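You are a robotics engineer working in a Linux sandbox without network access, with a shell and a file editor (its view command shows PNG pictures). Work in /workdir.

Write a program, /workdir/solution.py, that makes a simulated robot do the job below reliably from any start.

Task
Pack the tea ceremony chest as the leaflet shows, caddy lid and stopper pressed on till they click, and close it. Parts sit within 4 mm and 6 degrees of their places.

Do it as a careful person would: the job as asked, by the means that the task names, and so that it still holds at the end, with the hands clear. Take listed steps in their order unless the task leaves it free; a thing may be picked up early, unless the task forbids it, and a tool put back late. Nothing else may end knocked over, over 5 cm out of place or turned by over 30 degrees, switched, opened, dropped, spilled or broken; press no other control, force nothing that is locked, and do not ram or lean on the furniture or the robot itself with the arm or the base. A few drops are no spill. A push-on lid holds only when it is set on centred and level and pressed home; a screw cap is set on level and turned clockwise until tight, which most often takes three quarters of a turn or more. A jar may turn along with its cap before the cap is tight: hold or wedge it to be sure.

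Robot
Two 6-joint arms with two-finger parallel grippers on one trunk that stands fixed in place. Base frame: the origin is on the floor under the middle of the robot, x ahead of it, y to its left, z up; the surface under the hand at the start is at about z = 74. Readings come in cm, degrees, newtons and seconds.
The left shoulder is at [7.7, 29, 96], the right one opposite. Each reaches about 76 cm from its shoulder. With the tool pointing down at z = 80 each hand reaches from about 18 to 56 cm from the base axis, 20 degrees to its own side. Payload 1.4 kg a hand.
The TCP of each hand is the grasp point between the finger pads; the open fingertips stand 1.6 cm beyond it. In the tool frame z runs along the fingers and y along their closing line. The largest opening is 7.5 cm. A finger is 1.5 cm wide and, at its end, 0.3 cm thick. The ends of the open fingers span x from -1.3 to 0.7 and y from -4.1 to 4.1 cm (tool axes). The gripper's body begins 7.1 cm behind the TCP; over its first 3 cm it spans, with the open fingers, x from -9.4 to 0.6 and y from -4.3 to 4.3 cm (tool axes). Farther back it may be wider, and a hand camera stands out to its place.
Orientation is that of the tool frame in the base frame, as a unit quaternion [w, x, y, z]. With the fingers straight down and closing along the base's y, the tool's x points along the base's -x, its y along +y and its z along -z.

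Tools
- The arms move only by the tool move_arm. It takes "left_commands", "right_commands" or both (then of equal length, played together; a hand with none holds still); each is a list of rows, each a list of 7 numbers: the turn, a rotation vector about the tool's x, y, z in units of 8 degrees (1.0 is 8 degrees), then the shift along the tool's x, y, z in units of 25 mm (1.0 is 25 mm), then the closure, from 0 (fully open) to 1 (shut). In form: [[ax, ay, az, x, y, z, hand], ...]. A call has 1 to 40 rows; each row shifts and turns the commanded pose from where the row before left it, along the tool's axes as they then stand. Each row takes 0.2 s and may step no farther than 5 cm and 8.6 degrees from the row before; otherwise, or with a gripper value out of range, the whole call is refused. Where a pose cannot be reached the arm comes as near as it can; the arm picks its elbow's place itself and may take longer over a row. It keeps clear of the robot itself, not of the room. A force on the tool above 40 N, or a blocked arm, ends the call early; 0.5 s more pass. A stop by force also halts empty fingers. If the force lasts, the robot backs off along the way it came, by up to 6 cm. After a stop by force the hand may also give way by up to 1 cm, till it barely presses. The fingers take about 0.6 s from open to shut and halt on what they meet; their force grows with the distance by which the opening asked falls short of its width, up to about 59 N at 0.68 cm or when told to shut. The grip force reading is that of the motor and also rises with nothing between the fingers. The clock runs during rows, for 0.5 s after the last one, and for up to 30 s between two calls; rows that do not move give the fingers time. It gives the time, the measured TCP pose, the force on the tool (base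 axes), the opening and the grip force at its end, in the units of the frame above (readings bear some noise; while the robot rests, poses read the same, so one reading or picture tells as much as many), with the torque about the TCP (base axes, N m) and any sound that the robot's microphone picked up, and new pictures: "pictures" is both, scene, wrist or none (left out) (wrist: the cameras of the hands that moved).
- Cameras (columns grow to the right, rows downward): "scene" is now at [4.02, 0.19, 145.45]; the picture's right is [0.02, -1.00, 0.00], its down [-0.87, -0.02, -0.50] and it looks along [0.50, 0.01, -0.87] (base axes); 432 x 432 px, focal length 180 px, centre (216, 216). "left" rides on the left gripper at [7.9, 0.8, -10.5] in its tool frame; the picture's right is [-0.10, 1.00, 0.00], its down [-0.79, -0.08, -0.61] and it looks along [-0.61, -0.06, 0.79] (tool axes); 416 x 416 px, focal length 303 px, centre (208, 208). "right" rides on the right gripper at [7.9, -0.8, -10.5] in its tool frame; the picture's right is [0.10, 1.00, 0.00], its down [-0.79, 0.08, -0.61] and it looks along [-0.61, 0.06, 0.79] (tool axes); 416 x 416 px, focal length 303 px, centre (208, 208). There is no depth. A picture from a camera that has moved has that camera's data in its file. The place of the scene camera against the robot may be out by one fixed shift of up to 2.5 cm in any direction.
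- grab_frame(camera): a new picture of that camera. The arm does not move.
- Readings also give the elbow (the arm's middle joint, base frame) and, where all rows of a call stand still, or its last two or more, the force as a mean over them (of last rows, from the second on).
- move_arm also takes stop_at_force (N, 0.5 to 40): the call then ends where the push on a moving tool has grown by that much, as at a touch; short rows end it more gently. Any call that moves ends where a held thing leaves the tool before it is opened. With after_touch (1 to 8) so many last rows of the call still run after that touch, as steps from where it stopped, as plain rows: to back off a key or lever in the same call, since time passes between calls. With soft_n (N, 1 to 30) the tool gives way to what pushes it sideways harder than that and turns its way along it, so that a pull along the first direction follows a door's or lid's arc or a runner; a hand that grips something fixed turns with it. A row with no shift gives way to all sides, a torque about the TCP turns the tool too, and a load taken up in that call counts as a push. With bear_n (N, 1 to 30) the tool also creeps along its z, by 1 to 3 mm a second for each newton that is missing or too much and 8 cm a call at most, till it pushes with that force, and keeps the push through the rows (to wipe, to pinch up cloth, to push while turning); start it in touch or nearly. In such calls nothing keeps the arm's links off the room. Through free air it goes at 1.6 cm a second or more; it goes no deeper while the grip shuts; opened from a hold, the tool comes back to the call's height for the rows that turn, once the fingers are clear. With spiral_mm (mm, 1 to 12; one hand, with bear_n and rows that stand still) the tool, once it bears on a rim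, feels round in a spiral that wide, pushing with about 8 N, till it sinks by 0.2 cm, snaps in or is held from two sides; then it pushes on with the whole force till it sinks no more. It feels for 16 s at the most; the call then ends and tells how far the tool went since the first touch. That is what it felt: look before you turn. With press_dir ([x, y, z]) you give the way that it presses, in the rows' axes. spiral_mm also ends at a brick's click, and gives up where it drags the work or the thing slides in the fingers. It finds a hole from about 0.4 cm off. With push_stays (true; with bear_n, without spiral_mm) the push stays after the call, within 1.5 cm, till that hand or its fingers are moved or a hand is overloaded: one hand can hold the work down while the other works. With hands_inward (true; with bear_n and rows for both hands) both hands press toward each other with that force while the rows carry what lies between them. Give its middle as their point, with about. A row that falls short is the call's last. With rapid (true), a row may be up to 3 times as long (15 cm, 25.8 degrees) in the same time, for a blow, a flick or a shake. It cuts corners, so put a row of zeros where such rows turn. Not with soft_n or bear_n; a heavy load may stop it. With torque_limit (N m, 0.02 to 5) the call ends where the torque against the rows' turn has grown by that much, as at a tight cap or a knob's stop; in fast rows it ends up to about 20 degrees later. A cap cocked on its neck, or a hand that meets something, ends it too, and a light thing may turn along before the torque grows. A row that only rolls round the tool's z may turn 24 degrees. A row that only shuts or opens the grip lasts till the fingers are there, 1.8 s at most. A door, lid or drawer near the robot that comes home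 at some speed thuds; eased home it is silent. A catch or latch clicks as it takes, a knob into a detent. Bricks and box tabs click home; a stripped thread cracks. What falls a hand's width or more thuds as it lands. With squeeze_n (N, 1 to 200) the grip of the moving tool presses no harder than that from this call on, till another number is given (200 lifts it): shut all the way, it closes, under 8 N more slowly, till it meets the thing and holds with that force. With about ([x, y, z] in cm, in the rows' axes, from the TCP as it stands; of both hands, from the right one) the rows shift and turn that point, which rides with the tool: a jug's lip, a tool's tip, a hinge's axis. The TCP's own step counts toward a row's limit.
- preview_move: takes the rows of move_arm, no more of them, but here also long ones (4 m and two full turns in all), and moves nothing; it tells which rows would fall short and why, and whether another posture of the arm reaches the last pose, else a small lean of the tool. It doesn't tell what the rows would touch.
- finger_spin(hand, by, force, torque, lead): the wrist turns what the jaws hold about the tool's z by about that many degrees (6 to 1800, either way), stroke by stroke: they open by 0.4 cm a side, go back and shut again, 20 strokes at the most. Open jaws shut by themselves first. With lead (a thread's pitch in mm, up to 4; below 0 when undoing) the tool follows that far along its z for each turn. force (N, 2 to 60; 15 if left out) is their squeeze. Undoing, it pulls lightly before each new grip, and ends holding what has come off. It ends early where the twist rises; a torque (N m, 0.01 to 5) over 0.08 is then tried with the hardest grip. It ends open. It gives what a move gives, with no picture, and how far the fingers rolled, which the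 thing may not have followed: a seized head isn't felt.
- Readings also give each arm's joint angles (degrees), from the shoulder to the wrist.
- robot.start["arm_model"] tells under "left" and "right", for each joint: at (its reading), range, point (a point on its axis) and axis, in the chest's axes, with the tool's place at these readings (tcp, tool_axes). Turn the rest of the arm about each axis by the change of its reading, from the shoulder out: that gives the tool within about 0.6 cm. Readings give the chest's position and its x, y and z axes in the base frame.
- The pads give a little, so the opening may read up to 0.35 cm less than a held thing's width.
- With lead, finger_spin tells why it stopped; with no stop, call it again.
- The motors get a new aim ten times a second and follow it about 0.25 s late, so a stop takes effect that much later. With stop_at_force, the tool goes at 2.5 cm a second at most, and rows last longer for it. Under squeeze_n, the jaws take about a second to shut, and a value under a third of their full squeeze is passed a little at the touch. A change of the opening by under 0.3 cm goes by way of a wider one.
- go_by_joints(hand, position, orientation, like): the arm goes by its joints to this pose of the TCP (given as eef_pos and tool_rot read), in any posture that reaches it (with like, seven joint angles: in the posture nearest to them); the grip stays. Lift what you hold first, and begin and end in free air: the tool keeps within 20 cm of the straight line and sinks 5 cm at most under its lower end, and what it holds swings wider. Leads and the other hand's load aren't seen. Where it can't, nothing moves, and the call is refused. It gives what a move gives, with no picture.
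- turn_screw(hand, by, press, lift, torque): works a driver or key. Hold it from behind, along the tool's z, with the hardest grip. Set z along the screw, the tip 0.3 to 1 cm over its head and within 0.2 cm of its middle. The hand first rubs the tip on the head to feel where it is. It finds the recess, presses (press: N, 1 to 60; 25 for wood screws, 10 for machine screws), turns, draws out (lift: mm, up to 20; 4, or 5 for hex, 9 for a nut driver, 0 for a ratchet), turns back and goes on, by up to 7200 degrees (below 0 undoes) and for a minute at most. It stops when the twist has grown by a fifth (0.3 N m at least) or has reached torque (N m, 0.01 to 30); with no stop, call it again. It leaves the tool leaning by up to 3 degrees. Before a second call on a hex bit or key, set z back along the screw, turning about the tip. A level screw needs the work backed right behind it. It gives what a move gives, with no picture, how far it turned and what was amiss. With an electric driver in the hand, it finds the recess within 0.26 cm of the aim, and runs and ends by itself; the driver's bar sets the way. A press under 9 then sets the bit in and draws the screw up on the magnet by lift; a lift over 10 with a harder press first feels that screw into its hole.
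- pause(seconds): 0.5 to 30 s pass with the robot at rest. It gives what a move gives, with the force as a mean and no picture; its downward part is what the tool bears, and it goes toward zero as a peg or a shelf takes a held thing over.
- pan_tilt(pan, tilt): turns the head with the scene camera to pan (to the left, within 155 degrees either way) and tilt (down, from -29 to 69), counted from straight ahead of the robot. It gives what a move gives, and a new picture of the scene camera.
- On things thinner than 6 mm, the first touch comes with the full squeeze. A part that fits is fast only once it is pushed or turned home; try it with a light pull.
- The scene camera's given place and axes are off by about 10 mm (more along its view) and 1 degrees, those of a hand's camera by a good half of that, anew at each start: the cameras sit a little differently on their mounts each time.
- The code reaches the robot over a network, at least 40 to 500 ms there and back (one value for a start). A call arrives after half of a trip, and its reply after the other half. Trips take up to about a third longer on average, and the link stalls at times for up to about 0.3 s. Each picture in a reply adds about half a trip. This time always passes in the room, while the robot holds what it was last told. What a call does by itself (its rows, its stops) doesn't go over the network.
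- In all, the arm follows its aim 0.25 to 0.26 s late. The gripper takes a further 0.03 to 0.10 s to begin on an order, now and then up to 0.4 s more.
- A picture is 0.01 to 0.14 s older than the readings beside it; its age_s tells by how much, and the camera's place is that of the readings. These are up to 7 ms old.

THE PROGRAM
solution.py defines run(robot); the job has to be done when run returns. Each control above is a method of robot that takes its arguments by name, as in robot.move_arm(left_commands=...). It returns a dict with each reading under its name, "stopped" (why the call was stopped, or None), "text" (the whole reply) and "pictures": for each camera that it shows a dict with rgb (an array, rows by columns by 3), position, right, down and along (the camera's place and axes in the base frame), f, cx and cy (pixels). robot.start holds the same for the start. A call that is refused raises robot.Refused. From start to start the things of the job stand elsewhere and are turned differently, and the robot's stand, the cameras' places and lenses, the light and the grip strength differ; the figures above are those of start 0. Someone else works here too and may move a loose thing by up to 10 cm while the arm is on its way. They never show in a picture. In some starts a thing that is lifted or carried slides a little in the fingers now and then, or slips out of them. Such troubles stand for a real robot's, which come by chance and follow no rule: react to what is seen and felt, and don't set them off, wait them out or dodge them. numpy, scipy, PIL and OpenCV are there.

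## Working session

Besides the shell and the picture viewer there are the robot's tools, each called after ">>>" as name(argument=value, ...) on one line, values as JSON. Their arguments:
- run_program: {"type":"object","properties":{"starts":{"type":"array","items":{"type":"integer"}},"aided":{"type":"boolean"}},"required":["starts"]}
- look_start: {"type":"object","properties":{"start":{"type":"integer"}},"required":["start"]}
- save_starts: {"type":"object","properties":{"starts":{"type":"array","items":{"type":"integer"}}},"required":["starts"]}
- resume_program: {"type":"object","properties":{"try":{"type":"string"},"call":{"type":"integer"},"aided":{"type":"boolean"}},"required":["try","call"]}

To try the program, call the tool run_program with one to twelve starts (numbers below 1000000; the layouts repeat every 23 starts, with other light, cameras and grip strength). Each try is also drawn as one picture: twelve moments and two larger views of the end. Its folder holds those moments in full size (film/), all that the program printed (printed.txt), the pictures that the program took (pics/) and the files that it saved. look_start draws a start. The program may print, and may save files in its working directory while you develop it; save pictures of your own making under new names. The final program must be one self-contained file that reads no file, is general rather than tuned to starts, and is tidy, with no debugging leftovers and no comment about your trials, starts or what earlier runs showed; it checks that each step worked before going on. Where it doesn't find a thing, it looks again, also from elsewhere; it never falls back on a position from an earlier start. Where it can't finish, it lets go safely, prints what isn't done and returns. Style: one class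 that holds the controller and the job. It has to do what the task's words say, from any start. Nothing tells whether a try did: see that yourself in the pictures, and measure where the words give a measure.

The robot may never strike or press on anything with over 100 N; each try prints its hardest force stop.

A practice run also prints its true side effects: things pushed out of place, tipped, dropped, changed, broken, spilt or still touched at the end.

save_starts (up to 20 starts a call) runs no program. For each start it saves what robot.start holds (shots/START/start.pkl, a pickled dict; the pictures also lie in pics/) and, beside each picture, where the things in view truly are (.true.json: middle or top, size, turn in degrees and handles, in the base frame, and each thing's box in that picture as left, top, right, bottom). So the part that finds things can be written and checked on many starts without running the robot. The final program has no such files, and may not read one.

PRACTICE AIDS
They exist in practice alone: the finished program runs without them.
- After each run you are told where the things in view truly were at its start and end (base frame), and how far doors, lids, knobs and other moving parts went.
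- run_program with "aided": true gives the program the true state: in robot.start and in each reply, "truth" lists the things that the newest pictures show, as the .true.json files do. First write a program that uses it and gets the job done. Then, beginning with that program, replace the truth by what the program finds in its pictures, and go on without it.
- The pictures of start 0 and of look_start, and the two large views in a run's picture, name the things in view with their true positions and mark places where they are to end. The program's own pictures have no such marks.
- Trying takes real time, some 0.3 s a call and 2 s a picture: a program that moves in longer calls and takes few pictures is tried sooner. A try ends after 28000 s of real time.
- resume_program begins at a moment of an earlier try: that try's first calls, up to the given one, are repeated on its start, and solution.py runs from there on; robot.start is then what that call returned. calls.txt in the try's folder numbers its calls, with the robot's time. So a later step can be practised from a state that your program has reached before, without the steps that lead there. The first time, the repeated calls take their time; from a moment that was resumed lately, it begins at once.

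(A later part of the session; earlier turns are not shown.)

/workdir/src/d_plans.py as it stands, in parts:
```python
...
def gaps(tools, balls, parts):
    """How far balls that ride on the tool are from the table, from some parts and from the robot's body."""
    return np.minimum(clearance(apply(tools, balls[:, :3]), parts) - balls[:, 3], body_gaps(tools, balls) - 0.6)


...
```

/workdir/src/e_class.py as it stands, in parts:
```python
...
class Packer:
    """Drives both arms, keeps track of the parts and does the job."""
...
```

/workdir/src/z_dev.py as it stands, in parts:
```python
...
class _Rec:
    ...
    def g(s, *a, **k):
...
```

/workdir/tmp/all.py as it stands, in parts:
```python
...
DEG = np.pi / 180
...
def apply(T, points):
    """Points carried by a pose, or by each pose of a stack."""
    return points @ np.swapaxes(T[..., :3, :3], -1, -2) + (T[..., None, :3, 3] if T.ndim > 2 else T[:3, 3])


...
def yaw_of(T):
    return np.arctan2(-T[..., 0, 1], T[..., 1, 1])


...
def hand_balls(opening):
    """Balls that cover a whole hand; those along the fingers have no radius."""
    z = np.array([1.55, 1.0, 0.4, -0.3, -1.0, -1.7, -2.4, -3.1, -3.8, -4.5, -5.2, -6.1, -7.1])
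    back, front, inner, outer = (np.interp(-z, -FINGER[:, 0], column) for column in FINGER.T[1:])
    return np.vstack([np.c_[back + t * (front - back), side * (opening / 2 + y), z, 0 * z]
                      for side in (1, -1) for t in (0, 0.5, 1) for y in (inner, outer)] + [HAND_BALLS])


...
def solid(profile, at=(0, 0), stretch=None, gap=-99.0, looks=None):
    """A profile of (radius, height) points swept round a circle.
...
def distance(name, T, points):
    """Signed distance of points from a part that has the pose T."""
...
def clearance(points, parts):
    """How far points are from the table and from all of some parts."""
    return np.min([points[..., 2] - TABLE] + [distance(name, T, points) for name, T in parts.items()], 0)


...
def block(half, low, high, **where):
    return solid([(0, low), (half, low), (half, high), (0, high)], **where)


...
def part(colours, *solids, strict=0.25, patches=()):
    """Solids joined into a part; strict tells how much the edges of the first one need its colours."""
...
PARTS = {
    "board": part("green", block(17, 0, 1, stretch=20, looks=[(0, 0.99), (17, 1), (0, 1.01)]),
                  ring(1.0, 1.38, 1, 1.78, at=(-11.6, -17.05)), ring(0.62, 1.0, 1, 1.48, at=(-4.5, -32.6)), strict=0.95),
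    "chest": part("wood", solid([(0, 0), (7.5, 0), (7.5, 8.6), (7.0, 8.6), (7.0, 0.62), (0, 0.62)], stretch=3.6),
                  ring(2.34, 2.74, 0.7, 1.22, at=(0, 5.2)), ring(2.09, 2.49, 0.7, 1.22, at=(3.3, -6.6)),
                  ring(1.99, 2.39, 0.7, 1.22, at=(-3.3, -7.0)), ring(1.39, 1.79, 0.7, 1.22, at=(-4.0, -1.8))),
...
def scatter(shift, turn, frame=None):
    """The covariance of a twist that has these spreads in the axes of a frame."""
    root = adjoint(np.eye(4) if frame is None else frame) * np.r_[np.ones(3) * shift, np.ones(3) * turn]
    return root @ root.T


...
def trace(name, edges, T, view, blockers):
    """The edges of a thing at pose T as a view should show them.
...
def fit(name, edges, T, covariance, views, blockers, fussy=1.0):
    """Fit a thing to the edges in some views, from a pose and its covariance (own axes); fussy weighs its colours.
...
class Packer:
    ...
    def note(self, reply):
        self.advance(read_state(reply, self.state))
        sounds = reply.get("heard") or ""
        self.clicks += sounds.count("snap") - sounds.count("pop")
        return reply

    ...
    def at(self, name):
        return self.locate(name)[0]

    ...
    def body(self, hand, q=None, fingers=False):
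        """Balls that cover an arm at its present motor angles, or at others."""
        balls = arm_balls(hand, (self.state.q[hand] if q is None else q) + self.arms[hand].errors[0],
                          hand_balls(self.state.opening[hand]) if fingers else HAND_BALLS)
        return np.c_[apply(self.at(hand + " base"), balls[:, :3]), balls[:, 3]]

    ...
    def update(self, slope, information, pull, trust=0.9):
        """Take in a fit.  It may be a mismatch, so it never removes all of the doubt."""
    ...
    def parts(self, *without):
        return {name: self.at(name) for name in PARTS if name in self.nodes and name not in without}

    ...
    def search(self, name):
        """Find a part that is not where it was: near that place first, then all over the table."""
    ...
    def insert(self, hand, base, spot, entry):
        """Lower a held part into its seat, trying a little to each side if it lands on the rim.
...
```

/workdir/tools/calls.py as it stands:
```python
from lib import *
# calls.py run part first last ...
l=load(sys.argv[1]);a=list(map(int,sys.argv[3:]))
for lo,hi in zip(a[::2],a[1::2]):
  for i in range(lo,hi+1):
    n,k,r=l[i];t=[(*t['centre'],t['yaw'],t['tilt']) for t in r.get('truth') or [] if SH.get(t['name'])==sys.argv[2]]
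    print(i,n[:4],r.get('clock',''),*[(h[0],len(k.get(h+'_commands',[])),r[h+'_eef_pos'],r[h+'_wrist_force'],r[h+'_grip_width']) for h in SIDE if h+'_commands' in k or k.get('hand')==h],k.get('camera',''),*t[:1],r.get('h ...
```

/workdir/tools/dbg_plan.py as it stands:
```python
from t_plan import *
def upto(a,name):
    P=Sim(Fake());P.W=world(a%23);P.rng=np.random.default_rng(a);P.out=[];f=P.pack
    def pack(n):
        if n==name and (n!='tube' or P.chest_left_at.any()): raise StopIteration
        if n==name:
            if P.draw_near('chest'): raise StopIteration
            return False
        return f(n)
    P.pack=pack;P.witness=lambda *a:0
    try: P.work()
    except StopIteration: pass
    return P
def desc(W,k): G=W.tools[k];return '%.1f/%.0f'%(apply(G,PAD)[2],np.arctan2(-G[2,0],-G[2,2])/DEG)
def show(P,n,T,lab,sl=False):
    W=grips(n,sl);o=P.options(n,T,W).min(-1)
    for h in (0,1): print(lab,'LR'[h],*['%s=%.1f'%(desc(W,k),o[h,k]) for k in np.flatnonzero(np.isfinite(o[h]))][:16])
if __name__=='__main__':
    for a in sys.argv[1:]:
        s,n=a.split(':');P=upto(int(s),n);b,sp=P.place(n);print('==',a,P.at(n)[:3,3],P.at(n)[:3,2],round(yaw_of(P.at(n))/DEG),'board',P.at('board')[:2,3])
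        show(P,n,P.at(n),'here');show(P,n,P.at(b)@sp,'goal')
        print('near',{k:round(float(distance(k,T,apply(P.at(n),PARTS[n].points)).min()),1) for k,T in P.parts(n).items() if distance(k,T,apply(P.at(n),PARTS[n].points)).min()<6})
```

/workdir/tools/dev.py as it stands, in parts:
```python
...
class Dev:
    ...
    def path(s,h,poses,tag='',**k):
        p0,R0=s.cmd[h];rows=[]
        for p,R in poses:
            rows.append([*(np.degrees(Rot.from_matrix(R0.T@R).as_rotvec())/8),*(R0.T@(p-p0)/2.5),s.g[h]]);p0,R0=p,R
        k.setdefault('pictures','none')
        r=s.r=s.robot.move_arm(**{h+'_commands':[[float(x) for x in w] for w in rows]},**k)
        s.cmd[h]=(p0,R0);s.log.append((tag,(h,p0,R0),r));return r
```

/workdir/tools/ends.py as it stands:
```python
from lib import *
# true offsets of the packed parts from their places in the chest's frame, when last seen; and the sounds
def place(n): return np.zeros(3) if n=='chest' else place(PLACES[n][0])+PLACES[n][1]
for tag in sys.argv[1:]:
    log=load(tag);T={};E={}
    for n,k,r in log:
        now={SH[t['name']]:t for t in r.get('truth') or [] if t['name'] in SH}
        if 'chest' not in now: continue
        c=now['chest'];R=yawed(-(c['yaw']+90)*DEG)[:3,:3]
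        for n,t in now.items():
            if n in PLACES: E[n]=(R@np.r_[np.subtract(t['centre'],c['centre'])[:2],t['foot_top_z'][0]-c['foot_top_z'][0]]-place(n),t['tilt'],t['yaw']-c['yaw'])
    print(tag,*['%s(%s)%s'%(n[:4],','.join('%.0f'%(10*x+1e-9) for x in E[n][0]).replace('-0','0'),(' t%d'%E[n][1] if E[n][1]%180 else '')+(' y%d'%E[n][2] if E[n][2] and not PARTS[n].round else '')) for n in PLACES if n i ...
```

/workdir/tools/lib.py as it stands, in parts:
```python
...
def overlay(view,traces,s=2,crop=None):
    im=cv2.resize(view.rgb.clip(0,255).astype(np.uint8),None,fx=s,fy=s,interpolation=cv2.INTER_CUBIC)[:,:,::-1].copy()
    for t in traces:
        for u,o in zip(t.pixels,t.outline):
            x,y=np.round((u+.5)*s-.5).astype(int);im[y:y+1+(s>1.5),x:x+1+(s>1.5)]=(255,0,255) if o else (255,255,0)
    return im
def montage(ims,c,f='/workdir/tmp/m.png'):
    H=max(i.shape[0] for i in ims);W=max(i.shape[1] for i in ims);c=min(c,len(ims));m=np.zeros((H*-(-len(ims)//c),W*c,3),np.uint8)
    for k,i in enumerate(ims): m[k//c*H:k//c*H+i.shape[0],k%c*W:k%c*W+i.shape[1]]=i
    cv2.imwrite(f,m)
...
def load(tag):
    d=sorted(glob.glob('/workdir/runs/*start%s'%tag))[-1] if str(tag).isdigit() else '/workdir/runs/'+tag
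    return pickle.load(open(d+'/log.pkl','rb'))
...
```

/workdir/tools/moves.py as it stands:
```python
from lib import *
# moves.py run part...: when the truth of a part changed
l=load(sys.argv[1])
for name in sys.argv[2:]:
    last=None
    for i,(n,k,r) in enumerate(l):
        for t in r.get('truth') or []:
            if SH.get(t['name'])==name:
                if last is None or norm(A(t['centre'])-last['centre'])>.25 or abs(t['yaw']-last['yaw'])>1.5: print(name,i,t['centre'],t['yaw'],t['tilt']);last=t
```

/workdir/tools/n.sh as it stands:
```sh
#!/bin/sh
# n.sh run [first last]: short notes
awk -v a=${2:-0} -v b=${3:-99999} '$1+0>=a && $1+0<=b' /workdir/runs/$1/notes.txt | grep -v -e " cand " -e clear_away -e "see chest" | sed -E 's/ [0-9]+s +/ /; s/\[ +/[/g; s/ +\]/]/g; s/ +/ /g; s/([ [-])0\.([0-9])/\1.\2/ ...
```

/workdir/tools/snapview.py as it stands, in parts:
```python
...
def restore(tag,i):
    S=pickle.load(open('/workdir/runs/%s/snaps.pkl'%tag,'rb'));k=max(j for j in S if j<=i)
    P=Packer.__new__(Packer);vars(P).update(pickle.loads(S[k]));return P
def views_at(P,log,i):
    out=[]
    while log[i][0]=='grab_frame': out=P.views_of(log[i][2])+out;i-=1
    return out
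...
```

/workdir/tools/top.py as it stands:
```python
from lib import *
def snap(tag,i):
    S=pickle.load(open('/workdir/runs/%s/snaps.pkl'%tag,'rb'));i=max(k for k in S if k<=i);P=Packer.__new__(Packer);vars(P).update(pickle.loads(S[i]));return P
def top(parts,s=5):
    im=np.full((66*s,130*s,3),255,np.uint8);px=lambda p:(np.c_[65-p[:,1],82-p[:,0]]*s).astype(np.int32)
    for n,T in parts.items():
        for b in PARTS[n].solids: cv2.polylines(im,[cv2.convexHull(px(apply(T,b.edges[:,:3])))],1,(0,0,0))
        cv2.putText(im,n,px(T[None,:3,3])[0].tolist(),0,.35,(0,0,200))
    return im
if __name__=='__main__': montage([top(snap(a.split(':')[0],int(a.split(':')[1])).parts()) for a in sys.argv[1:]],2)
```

```bash
cd /workdir; cat > tools/ev.sh <<'E'
#!/bin/sh
# ev.sh run [first last]: main events
awk -v a=${2:-0} -v b=${3:-99999} '$1+0>=a && $1+0<=b' /workdir/runs/$1/notes.txt | grep -e " pick " -e ERR -e searched -e "SITS.*False" -e ODD -e rake -e REFUSED -e NOWATCH | sed -E 's/ [0-9]+s +/ /; s/\[ +/[/g; s/ +\]/]/g; s/ +/ /g; s/([0-9]{2}\.[0-9])[0-9]/\1/g; s/,//g; s/ out of the fingers//' | cut -c1-150
E
chmod +x tools/ev.sh; python tools/ends.py 024_start2 024_start6 024_start8 024_start12; tools/ev.sh 024_start12
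```

```text
024_start2 tube(0,-1,0) bowl(0,0,0) hold(1,1,0) jar(-1,1,0) stop(-1,1,0) pad(0,0,0) whis(1,-1,0) cadd(-2,-1,0) line(1,1,0) cap(-2,-1,0) tier(1,-1,0) y180 fan(1,-1,-1) y-1 case(1,-2,-1) lid(2,-1,1) ['snap', 'snap']
024_start6 tube(-1,1,0) bowl(-1,0,0) hold(-1,-1,0) jar(-2,0,0) stop(-2,0,0) pad(-1,0,0) whis(-1,2,0) cadd(-2,-1,0) line(-2,-1,0) cap(-2,-1,0) tier(0,0,0) fan(-1,-1,-1) case(-1,0,-1) lid(-1,1,1) ['snap', 'snap']
024_start8 tube(0,1,0) bowl(1,0,0) hold(0,-1,0) jar(0,0,0) stop(-1,0,0) pad(1,0,0) whis(0,0,0) cadd(0,1,0) line(0,-1,0) cap(0,1,0) tier(0,0,0) fan(-1,-1,-1) case(1,-1,-1) lid(0,-1,1) y1 ['snap', 'snap']
024_start12 tube(-1,0,0) bowl(-2,-1,0) hold(0,1,0) jar(0,2,0) stop(0,2,0) pad(-3,0,0) whis(0,1,0) cadd(0,0,0) line(0,1,0) cap(0,0,0) tier(-1,0,0) fan(-1,-2,-1) case(-1,-2,-1) lid(0,0,1) ['snap', 'snap']
25 pick lid left h2.2 p35 last at [40.0 -13.2 75.0] t0 TRUE [39.6 -13.4 76.3] 0
37 ODD {'stopped': 'stopped in row 6 (left hand): the held thing left the tool; the commanded pose is now the measured one' 'stopped in row 6 (left ha
37 ERR move the lid slipped
50 searched lid 11 [39.3 -12.5 75.] TRUE [39.0 -12.7 76.3]
50 pick lid left h2.2 p30 last at [39.3 -12.5 75.] t0 TRUE [39.0 -12.7 76.3] 0
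74 pick chest right h7.0 p25 last at [58.0 -13.6 75.0] t0 TRUE [57.6 -13.8 79.3] 0
87 pick tube right h1.1 p135 stage at [68.6 -49.6 75.9] t90 TRUE [70.4 -50.3 76.0] 90
99 ODD {'stopped': 'stopped in row 6 (right hand): the held thing left the tool; the commanded pose is now the measured one' 'stopped in row 6 (right 
99 ERR move the tube slipped
111 searched tube 10 [67.5 -49.1 76.0] TRUE [69.3 -49.6 76.0]
111 pick tube right h2.5 p135 stage at [67.5 -49.1 76.0] t90 TRUE [69.3 -49.6 76.0] 90
134 pick tube right h3.7 p55 last at [37.1 -37.4 77.0] t90 TRUE [36.4 -40.0 77.0] 90
145 NOWATCH left
176 pick bowl right h4.7 p25 last at [56.0 -33.1 74.9] t0 TRUE [55.4 -33.3 77.8] 0
188 ODD {'stopped': 'stopped in row 6 (right hand): the held thing left the tool; the commanded pose is now the measured one' 'stopped in row 6 (right
188 ERR move the bowl slipped
199 searched bowl 10 [54.7 -35.9 75.] TRUE [54.2 -36.1 77.8]
199 pick bowl right h4.7 p25 last at [54.7 -35.9 75.] t0 TRUE [54.2 -36.1 77.8] 0
248 pick holder right h3.3 p35 last at [31.7 19.8 74.] t0 TRUE [31.4 19.5 76.0] 0
290 pick jar right h4.8 p20 last at [48.2 -56.0 73.9] t0 TRUE [47.6 -56.2 76.5] 0
324 pick stopper right h1.7 p15 last at [35.6 -51.4 74.] t0 TRUE [35.2 -51.5 75.1] 0
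371 ODD {'heard': 'snap'}
375 pick pad right h1.0 p25 last at [60.4 -46.7 75.0] t0 TRUE [59.8 -46.9 75.4] 0
421 SITS pad False bel [0.07 0.11 -0.13] t1.6 TRUE [0.1 0.1 0.] t0
421 pick pad right h1.0 p15 last at [41.2 -6.46 77.1] t2 TRUE [40.7 -6.7 77.6] 0
456 pick whisk right h5.7 p70 stage at [40.3 -53.3 75.4] t95 TRUE [39.9 -56.9 75.2] 95
479 pick whisk right h5.8 p20 last at [40.3 -39.2 74.9] t0 TRUE [39.9 -39.2 78.4] 0
527 pick caddy right h2.3 p15 last at [43.7 -31.5 75.0] t0 TRUE [43.2 -31.7 76.6] 0
563 pick linen right h4.8 p15 last at [35.4 -32.0 74.9] t0 TRUE [34.9 -32.2 78.0] 0
598 pick cap right h1.0 p15 last at [47.9 -43.8 75.0] t0 TRUE [47.4 -44.0 76.0] 0
635 ODD {'heard': 'snap'}
640 pick case left h1.5 p15 last at [47.2 9.3 75.0] t0 TRUE [46.6 8.9 75.8] 0
662 pick chest right h7.0 p15 last at [40.9 -11.7 75.0] t0 TRUE [40.5 -11.9 79.3] 0
677 pick tier left h1.7 p45 last at [58.7 11.5 75.] t0 TRUE [58.3 11.3 76.6] 0
736 pick fan left h1.5 p25 last at [38.7 12.9 75.] t0 TRUE [38.3 12.7 75.8] 0
770 pick case left h1.5 p40 last at [35.9 41.8 74.0] t0 TRUE [35.6 41.5 74.8] 0
803 pick lid left h2.2 p35 last at [55.8 35.6 74.0] t0 TRUE [55.4 35.2 75.3] 0
859 SITS lid False bel [0.11 -0.06 0.37] t0.4 y0.0 TRUE [0.08 0.31 0.1] t2 y0
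859 pick lid right h2.2 p25 last at [39.6 -10.0 85.9] t2 TRUE [39.2 -10.2 87.2] 2
868 ODD {'stopped': 'stopped in row 6 (right hand): the held thing left the tool; the commanded pose is now the measured one' 'stopped in row 6 (right
868 ERR move the lid slipped
```

```bash
cd /workdir; sed -i 's/| cut -c1-150/| sed -E "s,ODD .*stopped in (row [0-9]+).*held thing.*,left \\1," | cut -c1-150/' tools/ev.sh; tools/ev.sh 024_start9 | head -24; python tools/moves.py 024_start9 stopper
```

```text
43 pick lid right h2.2 p15 last at [35.2 -1.99 75.0] t0 TRUE [34.8 -2.0 76.3] 0
53 left row 19
53 ERR set_down the lid slipped
63 searched lid 10 [39.0 -15.9 80.1] TRUE [37.9 -15.9 81.3]
63 pick lid right h2.2 p15 last at [39.0 -15.9 80.1] t27 TRUE [37.9 -15.9 81.3] 28
82 pick chest right h7.0 p25 last at [53.3 -2.18 75.0] t0 TRUE [52.8 -2.2 79.3] 0
98 pick tube right h4.4 p30 last at [58.3 -42.0 74.] t0 TRUE [57.7 -42.0 76.5] 0
131 pick bowl right h4.7 p25 last at [51.3 -21.6 75.0] t0 TRUE [50.9 -21.7 77.8] 0
174 pick holder left h3.3 p20 last at [59.3 23.7 75.] t0 TRUE [58.9 23.6 77.0] 0
208 pick jar left h4.8 p55 last at [26.5 -27.9 74.6] t21 TRUE [25.1 -27.9 77.0] 21
377 pick stopper right h1.7 p55 last at [29.1 -40.9 74.8] t92 TRUE [28.5 -42.0 74.9] 90
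389 left row 4
389 ERR move the stopper slipped
400 searched stopper 10 [28.8 -40.8 74.8] TRUE [28.3 -41.9 74.9]
400 pick stopper right h1.7 p55 last at [28.8 -40.8 74.8] t91 TRUE [28.3 -41.9 74.9] 90
412 left row 6
412 ERR move the stopper slipped
413 ODD {'heard': 'thud thud thud'}
466 ERR search the stopper is nowhere to be seen
510 ERR search the stopper is nowhere to be seen
545 ERR search the stopper is nowhere to be seen
598 ERR search the stopper is nowhere to be seen
651 ERR search the stopper is nowhere to be seen
704 ERR search the stopper is nowhere to be seen
stopper 5 [28.5, -42.0, 74.9] -3.0 90
stopper 412 [25.6, -46.0, 74.9] -142.0 90
stopper 413 [-22.7, -67.0, 0.9] -171.0 90
```

```bash
cd /workdir; python tools/calls.py 024_start9 stopper 387 390 410 413 | sed 's/[][(),]//g'; python tools/calls.py 024_start12 tube 97 100| sed 's/[][(),]//g'; python tools/calls.py 024_start12 bowl 186 189| sed 's/[][(),]//g';python tools/calls.py 024_start12 lid 35 38 866 869| sed 's/[][(),]//g'; python - <<'E'
import sys;sys.path.insert(0,'tools')
from lib import *
r=load('024_start9')[412][2];print({k:v for k,v in r.items() if 'stopped' in k})
E
tools/n.sh 024_start9 400 412
```

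```text
387 move 573.9 'r' 3 29.69 -42.32 77.83 -1.2 -0.9 12.7 2.49  28.5 -42.0 74.9 -3.0 90 
388 move 575.1 'r' 1 29.79 -42.28 77.84 0.4 -2.5 11.7 1.44  28.6 -41.9 74.9 -4.0 90 
389 move 576.4 'r' 6 29.72 -42.1 78.68 0.1 -0.8 -0.7 0.0  28.4 -41.9 74.9 -4.0 90 
390 move 579.0 'r' 10 30.27 -42.48 86.35 0.1 0.4 -1.7 0.0  28.3 -41.9 74.9 -4.0 90 
410 move 612.1 'r' 3 29.41 -42.22 77.23 -3.0 1.8 14.9 4.2  28.3 -41.9 74.9 -4.0 90 
411 move 614.4 'r' 1 29.6 -42.01 77.7 -3.5 3.0 16.0 1.56  28.7 -41.9 74.9 -4.0 90 
412 move 616.5 'r' 6 29.98 -42.51 80.85 -0.2 -0.6 0.4 0.0  25.6 -46.0 74.9 -142.0 90 
413 move 618.9 'r' 9 30.55 -43.19 88.37 -0.9 -0.3 -0.6 0.0  -22.7 -67.0 0.9 -171.0 90 thud thud thud
97 move 227.8 'r' 3 68.81 -50.02 76.85 -3.9 1.4 0.6 6.39  70.4 -50.3 76.0 -99.0 90 
98 move 229.5 'r' 1 68.84 -50.03 76.93 5.4 -1.0 0.5 3.88  70.4 -50.3 76.0 -99.0 90 
99 move 231.8 'r' 6 68.91 -50.13 81.75 -5.2 2.6 -0.3 0.0  69.3 -49.6 76.0 -97.0 90 
100 move 233.8 'l' 7 55.91 35.25 87.97 -1.6 -0.2 -2.8 4.15  69.3 -49.6 76.0 -97.0 90 
186 move 347.3 'r' 3 54.73 -37.84 80.51 -2.1 0.9 0.0 2.91  55.4 -33.3 77.8 -91.0 0 
187 move 349.4 'r' 1 54.69 -37.69 80.65 -2.5 0.6 0.9 0.56  55.6 -33.3 77.9 -95.0 2 
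188 move 351.7 'r' 6 54.88 -37.67 85.17 -1.0 0.0 0.4 0.0  54.2 -36.1 77.8 -92.0 0 
189 move 353.3 'r' 5 54.82 -37.61 88.84 -0.1 0.1 -1.1 0.0  54.2 -36.1 77.8 -92.0 0 
35 move 114.0 'l' 3 39.56 -13.92 78.76 1.9 -1.6 0.4 3.91  39.6 -13.4 76.3 -91.0 0 
36 move 115.6 'l' 1 39.39 -13.94 78.73 -1.1 0.3 0.9 1.58  39.6 -13.4 76.3 -91.0 0 
37 move 118.1 'l' 6 39.23 -13.55 82.95 -0.5 0.0 0.0 0.0  39.0 -12.7 76.3 -91.0 0 
38 move 120.1 'l' 7 39.05 -13.16 89.14 -0.1 0.0 -2.1 0.0  39.0 -12.7 76.3 -91.0 0 
866 move 1205.7 'r' 4 39.32 -10.31 88.75 -2.1 -1.6 0.8 3.91  39.2 -10.2 87.2 -94.0 2 
867 move 1207.2 'r' 1 39.33 -10.26 88.77 -0.6 -1.8 1.9 1.58  39.1 -10.2 87.2 -94.0 2 
868 move 1209.6 'r' 6 39.51 -10.32 93.35 0.8 0.4 0.4 0.0  39.2 -10.5 86.9 -94.0 0 
869 go_b 1210.6 'r' 0 39.52 -10.33 93.35 -0.5 0.5 -0.1 0.0  39.2 -10.5 86.9 -94.0 0 
{'stopped': 'stopped in row 6 (right hand): the held thing left the tool; the commanded pose is now the measured one', 'stopped in row 6 (right hand)': 'the held thing left the tool; the commanded pose is now the measured one'}
400 searched stopper 10 [28.88 -40.83 74.86] TRUE [28.3, -41.9, 74.9]
400 pick stopper right h1.7 p55 last at [28.88 -40.83 74.86] t91 TRUE [28.3, -41.9, 74.9] 90
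403 see stopper True r84/45 
405 see stopper True r84/51 
410 settle 4 [.07 -.06 .69]
411 picked stopper True w 1.56
412 ODD {'stopped': 'stopped in row 6 (right hand): the held thing left the tool; the commanded pose is now the measured one', 'stopped in row 6 (right hand)': 'the held thing left the tool; the commanded pose is now the measured one'}
412 ERR move the stopper slipped out of the fingers
```

```bash
cd /workdir; ls runs/024_start9/film | head -20 | tr '\n' ' '; cat > tmp/q.py <<'E'
import sys;sys.path.insert(0,'tools')
from snapview import *
tag='024_start9';log=load(tag);ims=[]
P=restore(tag,405)
for i in (394,397,400,405):
    for v in views_at(P,log,i): ims.append(overlay(v,[trace(n,PARTS[n].edges,P.at(n),v,{}) for n in ('stopper','board')],.85))
montage(ims,4)
for i in range(406,412):
    P.note(log[i][2]);T=P.at('right');b=hand_balls(P.state.opening['right']);g=gaps(T,b,P.parts('stopper'));print(i,T[:3,3],T[:3,2],g.min().round(2),b[g.argmin()],g[-25:].min().round(2),b[-25:][g[-25:].argmin()],log[i][2]['right_wrist_force'],log[i][2]['right_moment'])
print(P.at('lid')[:3,3],yaw_of(P.at('lid'))/DEG,distance('lid',P.at('lid'),P.body('right')[:,:3]).min(), (clearance(P.body('right')[:,:3],P.parts())-P.body('right')[:,3]).min())
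E
python tmp/q.py
```

```text
00_0s.png 01_39s.png 02_102s.png 03_184s.png 04_258s.png 05_357s.png 06_441s.png 07_603s.png 08_856s.png 09_1083s.png 10_1270s.png 11_1415s.png Traceback (most recent call last):
  File "/workdir/tmp/q.py", line 4, in <module>
    P=restore(tag,405)
  File "/workdir/tools/snapview.py", line 5, in restore
    P=Packer.__new__(Packer);vars(P).update(pickle.loads(S[k]));return P
                                            ~~~~~~~~~~~~^^^^^^
AttributeError: Can't get attribute 'Refused' on <module '__main__' from '/workdir/tmp/q.py'>
```

View /workdir/tmp/m.png

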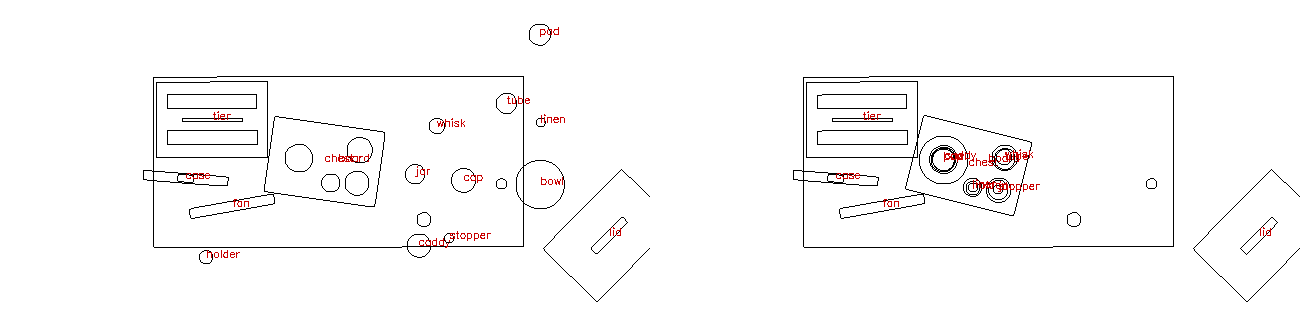

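```bash
cd /workdir; echo "
sys.modules['__main__'].Refused=type('Refused',(Exception,),{})" >> tools/lib.py; rm tmp/m.png; python tmp/q.py
```

```text
406 [ 28.68 -43.09  76.32] [ 0.17  0.6  -0.78] 0.73 [-0.76 -2.39  1.    0.  ] 1.1 [-8.  -3.  -8.4  1.6] [-0.9, 1.5, 6.5] [-0.72, -0.03, -0.12]
407 [ 28.58 -43.09  76.3 ] [ 0.17  0.6  -0.78] 0.69 [-0.76 -2.39  1.    0.  ] 0.98 [-8.  -3.  -8.4  1.6] [-1.5, 3.0, 9.0] [-1.05, -0.15, -0.15]
408 [ 28.62 -43.1   76.3 ] [ 0.17  0.6  -0.78] 0.69 [-0.76 -2.4   1.    0.  ] 1.0 [-8.  -3.  -8.4  1.6] [-2.3, 1.0, 9.8] [-1.12, -0.16, -0.17]
409 [ 28.61 -43.11  76.28] [ 0.17  0.6  -0.78] 0.67 [-0.76 -2.4   1.    0.  ] 0.98 [-8.  -3.  -8.4  1.6] [-2.7, 2.2, 13.0] [-1.44, -0.22, -0.12]
410 [ 28.63 -43.17  76.26] [ 0.17  0.6  -0.78] 0.65 [-0.76 -2.4   1.    0.  ] 0.98 [-8.  -3.  -8.4  1.6] [-3.0, 1.8, 14.9] [-1.67, -0.25, -0.2]
411 [ 28.79 -42.91  76.71] [ 0.18  0.62 -0.76] 0.9 [-9.4  -1.13 -7.1  -0.  ] 1.14 [-8.  -3.  -8.4  1.6] [-3.5, 3.0, 16.0] [-1.72, -0.1, -0.21]
[ 39.18 -57.04  73.98] 44.03468807027867 2.9750001430511475 1.3750001430511474
```

View /workdir/tmp/m.png

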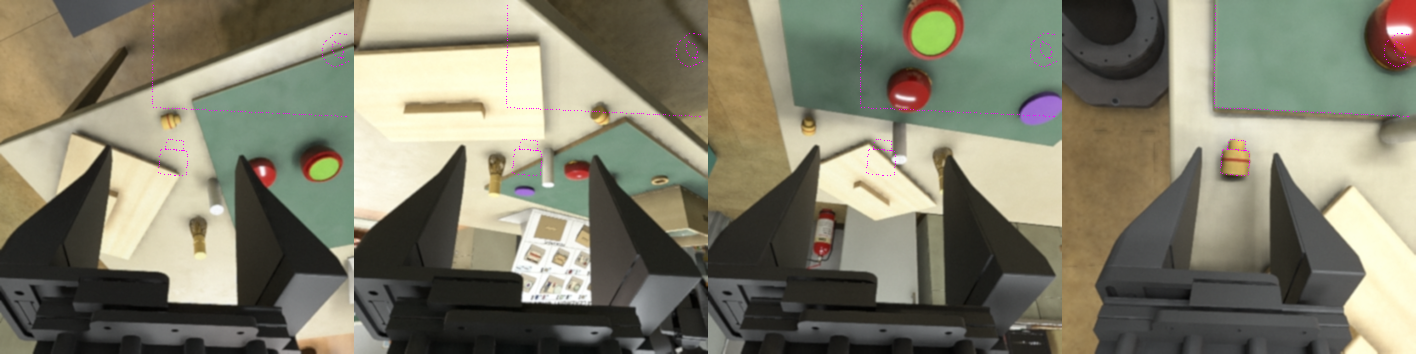

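```bash
cd /workdir; tools/n.sh 024_start9 208 377 | grep -v -e settle -e lowered | cut -c1-135 | awk 'NR<22 || /dipped|ERR|SITS|home/'
```

```text
208 see holder True l48/36 - l51/36 - l55/37 - bel [-.01 -.01 -.04] t1.0 TRUE [.03 -.07 -.02] t0
208 SITS holder True bel [-.01 -.01 -.04] t1.0 TRUE [.03 -.07 -.02] t0
208 == jar pack
208 pick jar left h4.8 p55 last at [26.51 -27.93 74.65] t21 TRUE [25.1, -27.9, 77.0] 21
208 park right 15
209 park right 55
213 see jar True l75/112 
215 see jar True l74/140 
221 picked jar True w 1.92
223 see jar True l78/123 
229 see jar True r69/60 l79/104 bel [.12 -.07 9.81] t1.5 TRUE [.22 -.15 9.68] t3
232 see jar True r54/32 l69/27 r63/33 l81/28 r67/35 l84/27 bel [-.12 -.1 1.2] t2.9 TRUE [.12 -.06 1.08] t2
242 see jar True r43/34 l95/39 bel [.19 .08 .85] t0.6 TRUE [.32 .05 .68] t3
252 see jar True r48/31 l91/41 bel [.23 -.17 1.03] t0.5 TRUE [.42 -.15 .88] t2
262 see jar True r46/32 l95/40 bel [.16 -.14 1.07] t0.5 TRUE [.32 -.15 .98] t2
263 @dipped tool [.15 -.1 .9] F [-1.8, 1.7, 1.7] bel [.12 -.11 .9] t0.7 TRUE [.32 -.15 .88] t2
271 see jar True r48/33 l95/39 bel [.04 -.08 .9] t0.4 TRUE [.22 -.05 .78] t2
272 @dipped tool [.01 -.04 .79] F [-1.2, 2.1, 3.0] bel [-.01 -.04 .79] t0.4 TRUE [.22 -.05 .68] t2
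282 see jar True r41/32 l4/39 r61/35 l39/38 r58/34 l55/23 bel [.4 .21 .17] t2.9 TRUE [.32 -.05 .58] t3
292 see jar True r64/34 l79/53 bel [-.07 -.19 1.42] t0.6 TRUE [.03 -.26 1.28] t2
302 see jar True r54/32 l94/19 r57/26 l95/19 r59/28 l95/19 bel [.4 -.38 1.03] t0.4 TRUE [.53 -.35 .88] t3
303 @dipped tool [.49 -.31 .82] F [-.9, 2.5, 4.2] bel [.52 -.32 .81] t0.1 TRUE [.63 -.35 .68] t3
337 @dipped tool [-.27 0. .6] F [-5.2, 2.7, 2.5] bel [-.24 .03 .59] t0.8 TRUE [.12 .24 .38] t6
370 @dipped tool [.02 -.08 .28] F [-.8, .8, 1.0] bel [-0. -.01 .28] t1.2 TRUE [-.17 -.26 .58] t3
372 @home tool [.01 -.03 .12] F [-2.7, 2.4, 2.0] bel [0. -.03 .12] t0.1 TRUE [-.07 -.36 .48] t4
377 SITS jar True bel [.12 .19 .04] t2.5 TRUE [.12 .04 -.22] t13
```

```bash
cd /workdir; tools/ev.sh 024_start8 | tail -n +12; tools/ev.sh 024_start2 | tail -n +12
```

```text
285 pick whisk right h5.8 p15 last at [35.0 -35.0 75.] t0 TRUE [34.7 -35.0 78.4] 0
336 pick caddy right h2.3 p20 last at [33. -25.0 75.] t0 TRUE [32.6 -25.0 76.6] 0
370 SITS caddy False bel [0.02 0.12 -0.02] t0.1 TRUE [0.1 0.1 0.02] t0
370 pick caddy right h2.3 p20 last at [40.0 3.25 78.1] t0 TRUE [39.6 3.3 79.7] 0
398 pick linen right h4.8 p15 last at [46.9 -34.8 75.] t0 TRUE [46.5 -34.7 78.0] 0
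431 pick cap right h1.0 p15 last at [27.4 -41.5 74.6] t14 TRUE [27.0 -41.7 75.5] 13
491 ODD {'heard': 'snap'}
496 pick tier left h1.7 p25 last at [57.5 30.0 75.0] t0 TRUE [56.9 30.2 76.6] 0
535 pick fan left h1.5 p15 last at [37.7 30.3 75.0] t1 TRUE [37.1 30.5 75.8] 0
584 pick case left h1.5 p25 last at [41.0 24.4 75.] t0 TRUE [40.5 24.5 75.8] 0
621 pick lid right h2.2 p20 last at [35.9 -58.0 73.9] t0 TRUE [33.3 -55.7 75.3] 0
676 SITS lid False bel [-0.12 -0.14 0.43] t0.1 y-180.0 TRUE [0.05 -2.8 0.1] t2 y0
676 pick lid right h2.2 p20 last at [39.8 -2.26 85.9] t0 TRUE [39.4 -4.8 87.3] 2
718 SITS lid False bel [-0. -0.67 0.4] t2.2 y-179.7 TRUE [0.03 -1.6 0.1] t2 y1
718 pick lid right h2.2 p20 last at [39.9 -2.88 85.8] t2 TRUE [39.4 -3.6 87.2] 2
772 SITS lid False bel [0.15 0.6 0.35] t1.2 y179.9 TRUE [0.09 0.8 0.1] t2 y0
772 pick lid right h2.2 p20 last at [39.9 -1.5 85.8] t1 TRUE [39.5 -1.2 87.2] 2
815 SITS lid False bel [-0.08 -0.08 0.39] t2.0 y179.9 TRUE [-0.08 -1.1 0.1] t2 y0
815 pick lid right h2.2 p20 last at [39.7 -2.28 85.8] t2 TRUE [39.3 -3.1 87.2] 2
864 SITS lid False bel [-0.01 -0.66 0.46] t1.2 y179.9 TRUE [0.02 -0.9 0.1] t2 y0
864 pick lid right h2.2 p20 last at [39.7 -2.88 85.9] t1 TRUE [39.4 -2.9 87.2] 2
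898 SITS lid False bel [0.09 0.13 0.37] t1.4 y-179.9 TRUE [-0.01 0.8 0.1] t2 y1
898 pick lid right h2.2 p15 last at [39.8 -2.04 85.8] t2 TRUE [39.4 -1.2 87.2] 2
934 SITS lid False bel [-0.01 -0.26 0.56] t0.8 y180.0 TRUE [0.02 -1. 0.1] t2 y0
934 pick lid right h2.2 p20 last at [39.7 -2.46 86.0] t1 TRUE [39.4 -3.0 87.2] 2
984 ERR persist the lid could not be brought to its place
400 pick linen right h4.8 p15 last at [28.4 -18.9 75.] t0 TRUE [28.5 -18.9 78.0] 0
431 pick cap right h1.0 p15 last at [41.3 -39.4 74.] t0 TRUE [41.5 -39.4 75.0] 0
476 ODD {'heard': 'snap'}
481 SITS cap False bel [0.25 0.18 0.07] t1.4 TRUE [0. 0. 0.] t0
481 pick cap right h1.0 p20 last at [39.9 4.55 80.9] t1 TRUE [40.0 4.5 81.8] 0
512 pick tier left h1.7 p15 last at [52.9 27.2 75.] t0 TRUE [53.0 27.2 76.6] 0
546 rake fan
546 ERR rake the fan lies where no grip brings it to its place
584 searched fan 36 [26. 26.5 74.2] TRUE [25.6 26.6 74.9]
584 pick fan left h0.8 p50 stage at [26. 26.5 74.2] t70 TRUE [25.6 26.6 74.9] 90
616 searched fan 9 [53.2 44.8 74.] TRUE [53.3 44.7 74.8]
616 pick fan left h1.5 p15 last at [53.2 44.8 74.] t0 TRUE [53.3 44.7 74.8] 0
654 pick case left h1.5 p25 last at [38.3 33.2 75.0] t0 TRUE [38.5 33.2 75.8] 0
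691 pick lid left h2.2 p25 last at [35.4 56.0 73.9] t0 TRUE [35.6 55.9 75.3] 0
725 ERR sits the tier is not where it was
751 ERR search the tier is nowhere to be seen
776 ERR search the tier is nowhere to be seen
801 ERR search the tier is nowhere to be seen
```

```bash
cd /workdir; tools/n.sh 024_start8 621 676 | grep -v -e settle | cut -c1-135; size=330 pad=1.1 python tools/snapview.py 024_start8 lid,tier 625 632 638 641 676
```

```text
621 see tier True l79/554 r82/775 bel [-.01 -.04 -.02] t0.2 y0.0 TRUE [0. 0. -.05] t0 y0
621 see case True l84/152 r87/89 bel [.17 -.19 .01] t0.4 y-.0 TRUE [.1 -.14 -.02] t0 y0
621 SITS case True bel [.17 -.19 .01] t0.4 y-.0 TRUE [.1 -.14 -.02] t0 y0
621 == lid pack
621 pick lid right h2.2 p20 last at [35.91 -58.05 73.99] t0 TRUE [33.3, -55.7, 75.3] 0
621 park left 15
625 see lid True r59/312 r61/308 r63/296 
627 see lid True r58/295 r59/296 r59/295 
630 picked lid True w 1.55
632 see lid True r42/222 r49/218 r48/191 
638 see tier True l74/434 - bel [-.01 -.05 -.02] t0.2 y0.0 TRUE [0. 0. -.05] t0 y0
638 see lid True l44/281 r51/217 l60/288 r68/227 l62/284 r68/230 bel [-.11 .13 4.37] t1.5 y-179.4 TRUE [-.14 -3.2 3.5] t2 y0
641 see tier True l81/248 - bel [-.01 -.05 -.02] t0.2 y0.0 TRUE [0. 0. -.05] t0 y0
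641 see lid True l48/304 r23/207 l47/304 r67/213 l51/285 r67/210 bel [-.08 .08 1.47] t1.2 y-179.8 TRUE [-.14 -3.3 .6] t1 y-1
648 see tier True l78/215 - bel [-.01 -.05 -.02] t0.2 y0.0 TRUE [0. 0. -.05] t0 y0
648 see lid True l50/310 r22/192 l51/309 r68/229 l52/308 r67/212 bel [.08 -.07 1.12] t0.9 y179.8 TRUE [-.04 -3.3 .3] t1 y-1
658 see tier True l81/217 - bel [-.01 -.05 -.02] t0.2 y0.0 TRUE [0. 0. -.05] t0 y0
658 see lid True l51/308 r22/206 l52/308 r51/208 l51/310 r65/209 bel [.1 -.35 .47] t1.0 y179.2 TRUE [.06 -3.3 .4] t1 y0
668 see tier True l80/233 - bel [-.01 -.05 -.02] t0.2 y0.0 TRUE [0. 0. -.05] t0 y0
668 see lid True l41/309 r61/229 l52/260 r60/229 l49/316 r61/230 bel [.04 -0. 1.06] t0.7 y179.9 TRUE [.05 -2.8 .9] t1 y0
669 @dipped tool [-.04 -.03 .66] F [-.2, -.3, 1.7] bel [-.03 -.02 .66] t0.8 y179.9 TRUE [-.05 -2.9 .7] t0 y0
670 @lowered tool [.03 -.03 .25] F [1.3, .4, 3.3] bel [.05 -.03 .25] t0.1 y179.9 TRUE [.05 -2.8 .1] t2 y0
671 @home tool [-.01 .04 .24] F [-.1, -.8, 3.8] bel [.01 .05 .24] t0.2 y-180.0 TRUE [.05 -2.8 .1] t2 y0
676 see tier True l83/190 - bel [-.01 -.05 -.02] t0.2 y0.0 TRUE [0. 0. -.05] t0 y0
676 see lid True l68/337 r73/294 bel [-.12 -.14 .43] t0.1 y-180.0 TRUE [.05 -2.8 .1] t2 y0
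676 SITS lid False bel [-.12 -.14 .43] t0.1 y-180.0 TRUE [.05 -2.8 .1] t2 y0
676 pick lid right h2.2 p20 last at [39.81 -2.26 85.93] t0 TRUE [39.4, -4.8, 87.3] 2
```

View /workdir/tmp/m.png

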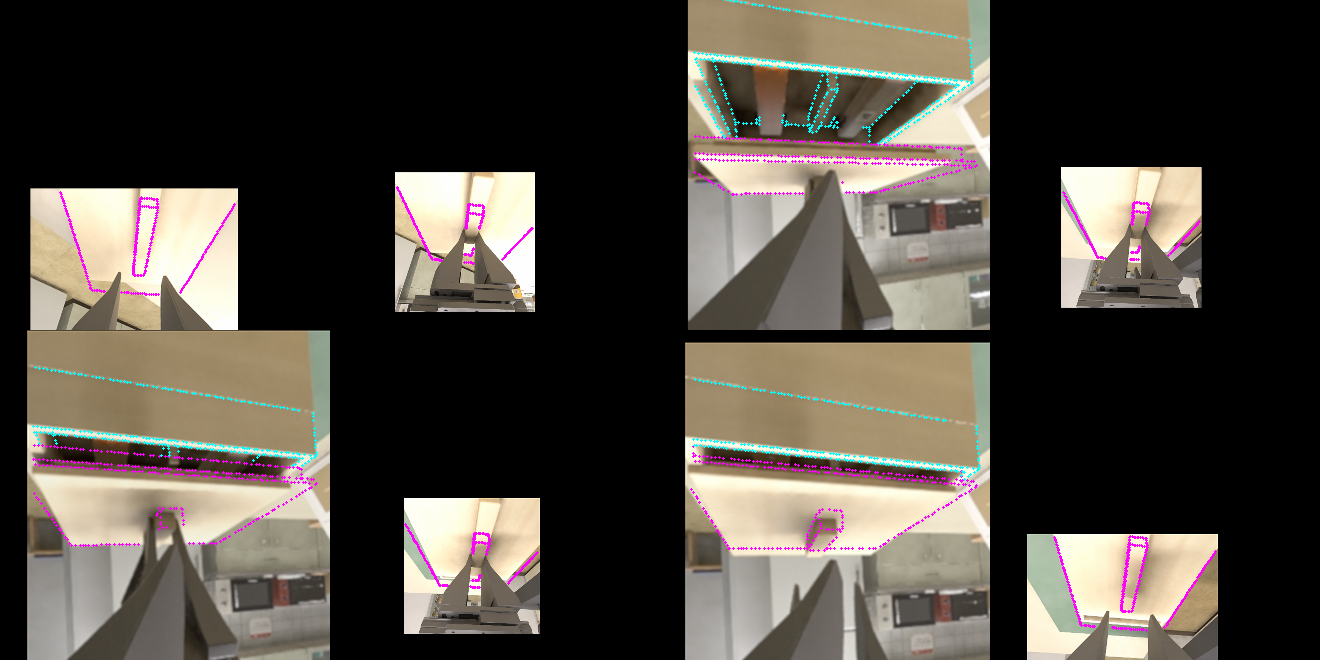

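```bash
cd /workdir; tools/n.sh 024_start6 690 730 | grep -e "see lid" -e "@" | cut -c1-120; cat > tmp/q.py <<'E'
import sys;sys.path.insert(0,'tools')
from snapview import *
ims=[]
for tag,ii in (('024_start8',(638,984)),('024_start2',(725,))):
    log=load(tag)
    for i in ii:
        while not (log[i][0]=='grab_frame' and log[i-1][0]=='grab_frame'): i-=1
        P=restore(tag,i);v=[v for v in views_at(P,log,i) if v.hand==('left' if tag[-1]=='8' else 'right')][0]
        ims.append(overlay(v,[],1.15)[:330])
montage(ims,3)
E
python tmp/q.py
```

```text
693 see lid True r66/223 r65/223 r66/222 
699 see lid True l65/267 r75/222 bel [.02 -.2 4.24] t0.5 y179.6 TRUE [-.1 -.1 4.] t1 y-1
702 see lid True l56/304 r76/222 l56/304 r77/222 l56/304 r77/222 bel [-.08 -.14 1.33] t0.7 y-180.0 TRUE [-.2 -0. 1.2] t1
710 see lid True l58/309 r77/222 bel [.05 .06 1.06] t0.3 y-179.6 TRUE [-0. .2 1.] t0 y0
711 @dipped tool [.02 -0. .59] F [-.4, -.2, .2] bel [.03 -.03 .59] t0.8 y-179.5 TRUE [-0. .2 .5] t1 y0
712 @lowered tool [-.04 -.08 .17] F [.9, 1.9, -.2] bel [-.02 -.08 .17] t0.1 y-179.8 TRUE [-.1 .1 .1] t0 y0
713 @home tool [-.02 -.08 .06] F [-3.1, -1.9, .4] bel [-0. -.09 .06] t0.1 y-179.9 TRUE [-.1 .1 .1] t0 y0
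718 see lid True l77/265 r85/300 bel [-.02 -.16 .14] t0.2 y-179.9 TRUE [-.1 .1 .1] t0 y0
```

View /workdir/tmp/m.png

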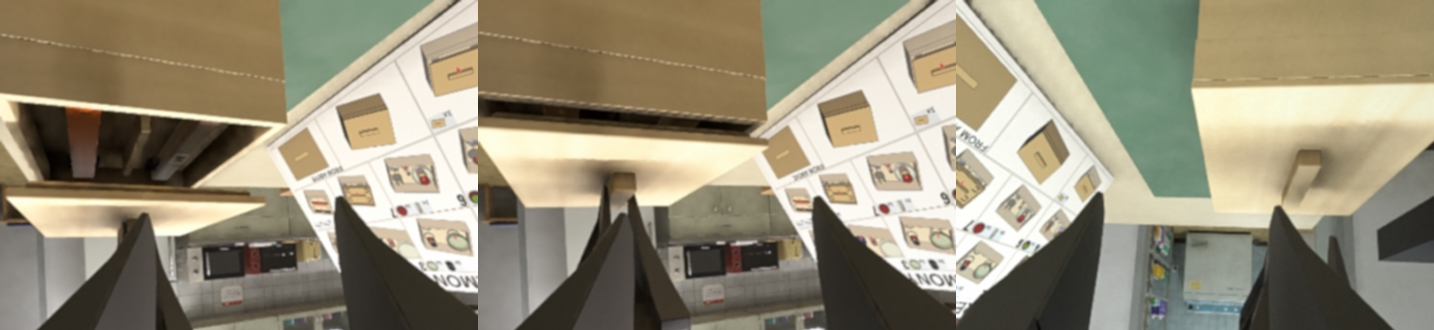

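```bash
cd /workdir; cat > tmp/q.py <<'E'
import sys;sys.path.insert(0,'tools')
from dbg_plan import *
from top import snap
import re,collections
P=snap('024_start2',546);T=P.at('fan');print(T[:3,3],T[:3,2],apply(T,PARTS['fan'].middle),P.at('board')[:3,3],clearance(apply(T,PARTS['fan'].points),P.parts('fan')).min())
show(P,'fan',T,'here')
R=collections.defaultdict(list)
for f in glob.glob('runs/02[14]_*/notes.txt'):
    w=0
    for l in open(f):
        if re.search(r's +pick ',l): w=1
        m=re.search(r'see (\w+) \w+ (.*)',l)
        if m and w: w=0;x=re.findall(r'[lr](\d+)/',m[2]);R[m[1]].append(max(map(int,x or [0])))
for n in R: print(n,sorted(R[n])[:7],int(np.median(R[n])),len(R[n]),end='; ')
E
python tmp/q.py
cat > tmp/q.py <<'E'
import sys;sys.path.insert(0,'tools')
from snapview import *
import re,collections
def one(tag):
    log=load(tag);S=pickle.load(open('/workdir/runs/%s/snaps.pkl'%tag,'rb'));out=[]
    for l in open('/workdir/runs/%s/notes.txt'%tag):
        m=re.match(r'(\d+) \d+s +see lid True',l)
        if not m: continue
        i=int(m[1]);P=Packer.__new__(Packer);vars(P).update(pickle.loads(S[i]))
        for v in views_at(P,log,i):
            r=[]
            for sh in SHP:
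                PARTS['lid']=sh;f=fit('lid',sh.edges,P.at('lid'),scatter(.15,.7*DEG),[v],P.parts('lid'));r.append(f.match if f else 0)
            par=P.nodes['lid'].parent;out.append((par if par in PARTS else 'own' if par==v.hand else 'wit',r))
    return out
SHP=[part("wood", solid([(0, 0), (a, 0), (a, z), (7.5, z), (7.5, 1.2), (0, 1.2)], stretch=3.6),block(0.74, 1.2, h, stretch=3.7)) for a,z,h in ((6.85,.95,2.52),(6.85,.6,2.52),(6.75,.6,2.52),(6.8,.6,2.6),(6.8,.7,2.56))]
from multiprocessing import Pool
R=collections.defaultdict(list)
for o in Pool(2).map(one,['024_start6','024_start2','024_start12','021_start19']):
    for k,r in o: R[k].append(r)
for k in R: print('\n',k,len(R[k]),np.mean(R[k],0),end='')
E
python tmp/q.py
```

```text
[26.37 26.59 75.12] [-0.64  0.06  0.77] [25.85 26.65 75.73] [44.42  2.05 74.  ] 0.3446899950504303
here L 0.8/-50=8.5 0.8/-45=8.0 0.8/-40=7.7 0.8/-35=8.1 0.8/-30=8.2 0.8/-50=8.5 0.8/-45=8.3
here R
lid [52, 63, 66, 69, 71, 73, 75] 82 24; chest [16, 73, 74, 75, 77, 78, 79] 77 10; tube [69, 69, 75, 75, 76, 76, 77] 76 12; bowl [64, 67, 69, 71, 73, 75, 77] 74 10; holder [81, 83, 83, 87, 88, 89, 95] 88 9; jar [75, 84, 85, 85, 86, 86, 87] 86 9; stopper [79, 81, 83, 83, 84, 84, 85] 84 10; pad [79, 80, 81, 82, 86, 86, 87] 87 14; whisk [74, 75, 78, 78, 79, 81, 81] 80 10; caddy [69, 72, 77, 78, 80, 80, 83] 80 10; linen [7, 66, 81, 81, 81, 84, 85] 82 10; cap [68, 68, 71, 71, 71, 71, 75] 71 11; tier [66, 67, 69, 72, 72, 75, 76] 72 7; fan [90, 91, 92, 93, 97, 98] 92 6; case [72, 72, 73, 74, 78, 82, 83] 74 7; 
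 board 22 [0.79 0.79 0.79 0.8  0.79]
 own 31 [0.77 0.77 0.77 0.79 0.78]
 wit 15 [0.61 0.77 0.76 0.77 0.74]
 tier 8 [0.76 0.78 0.78 0.79 0.82]
```

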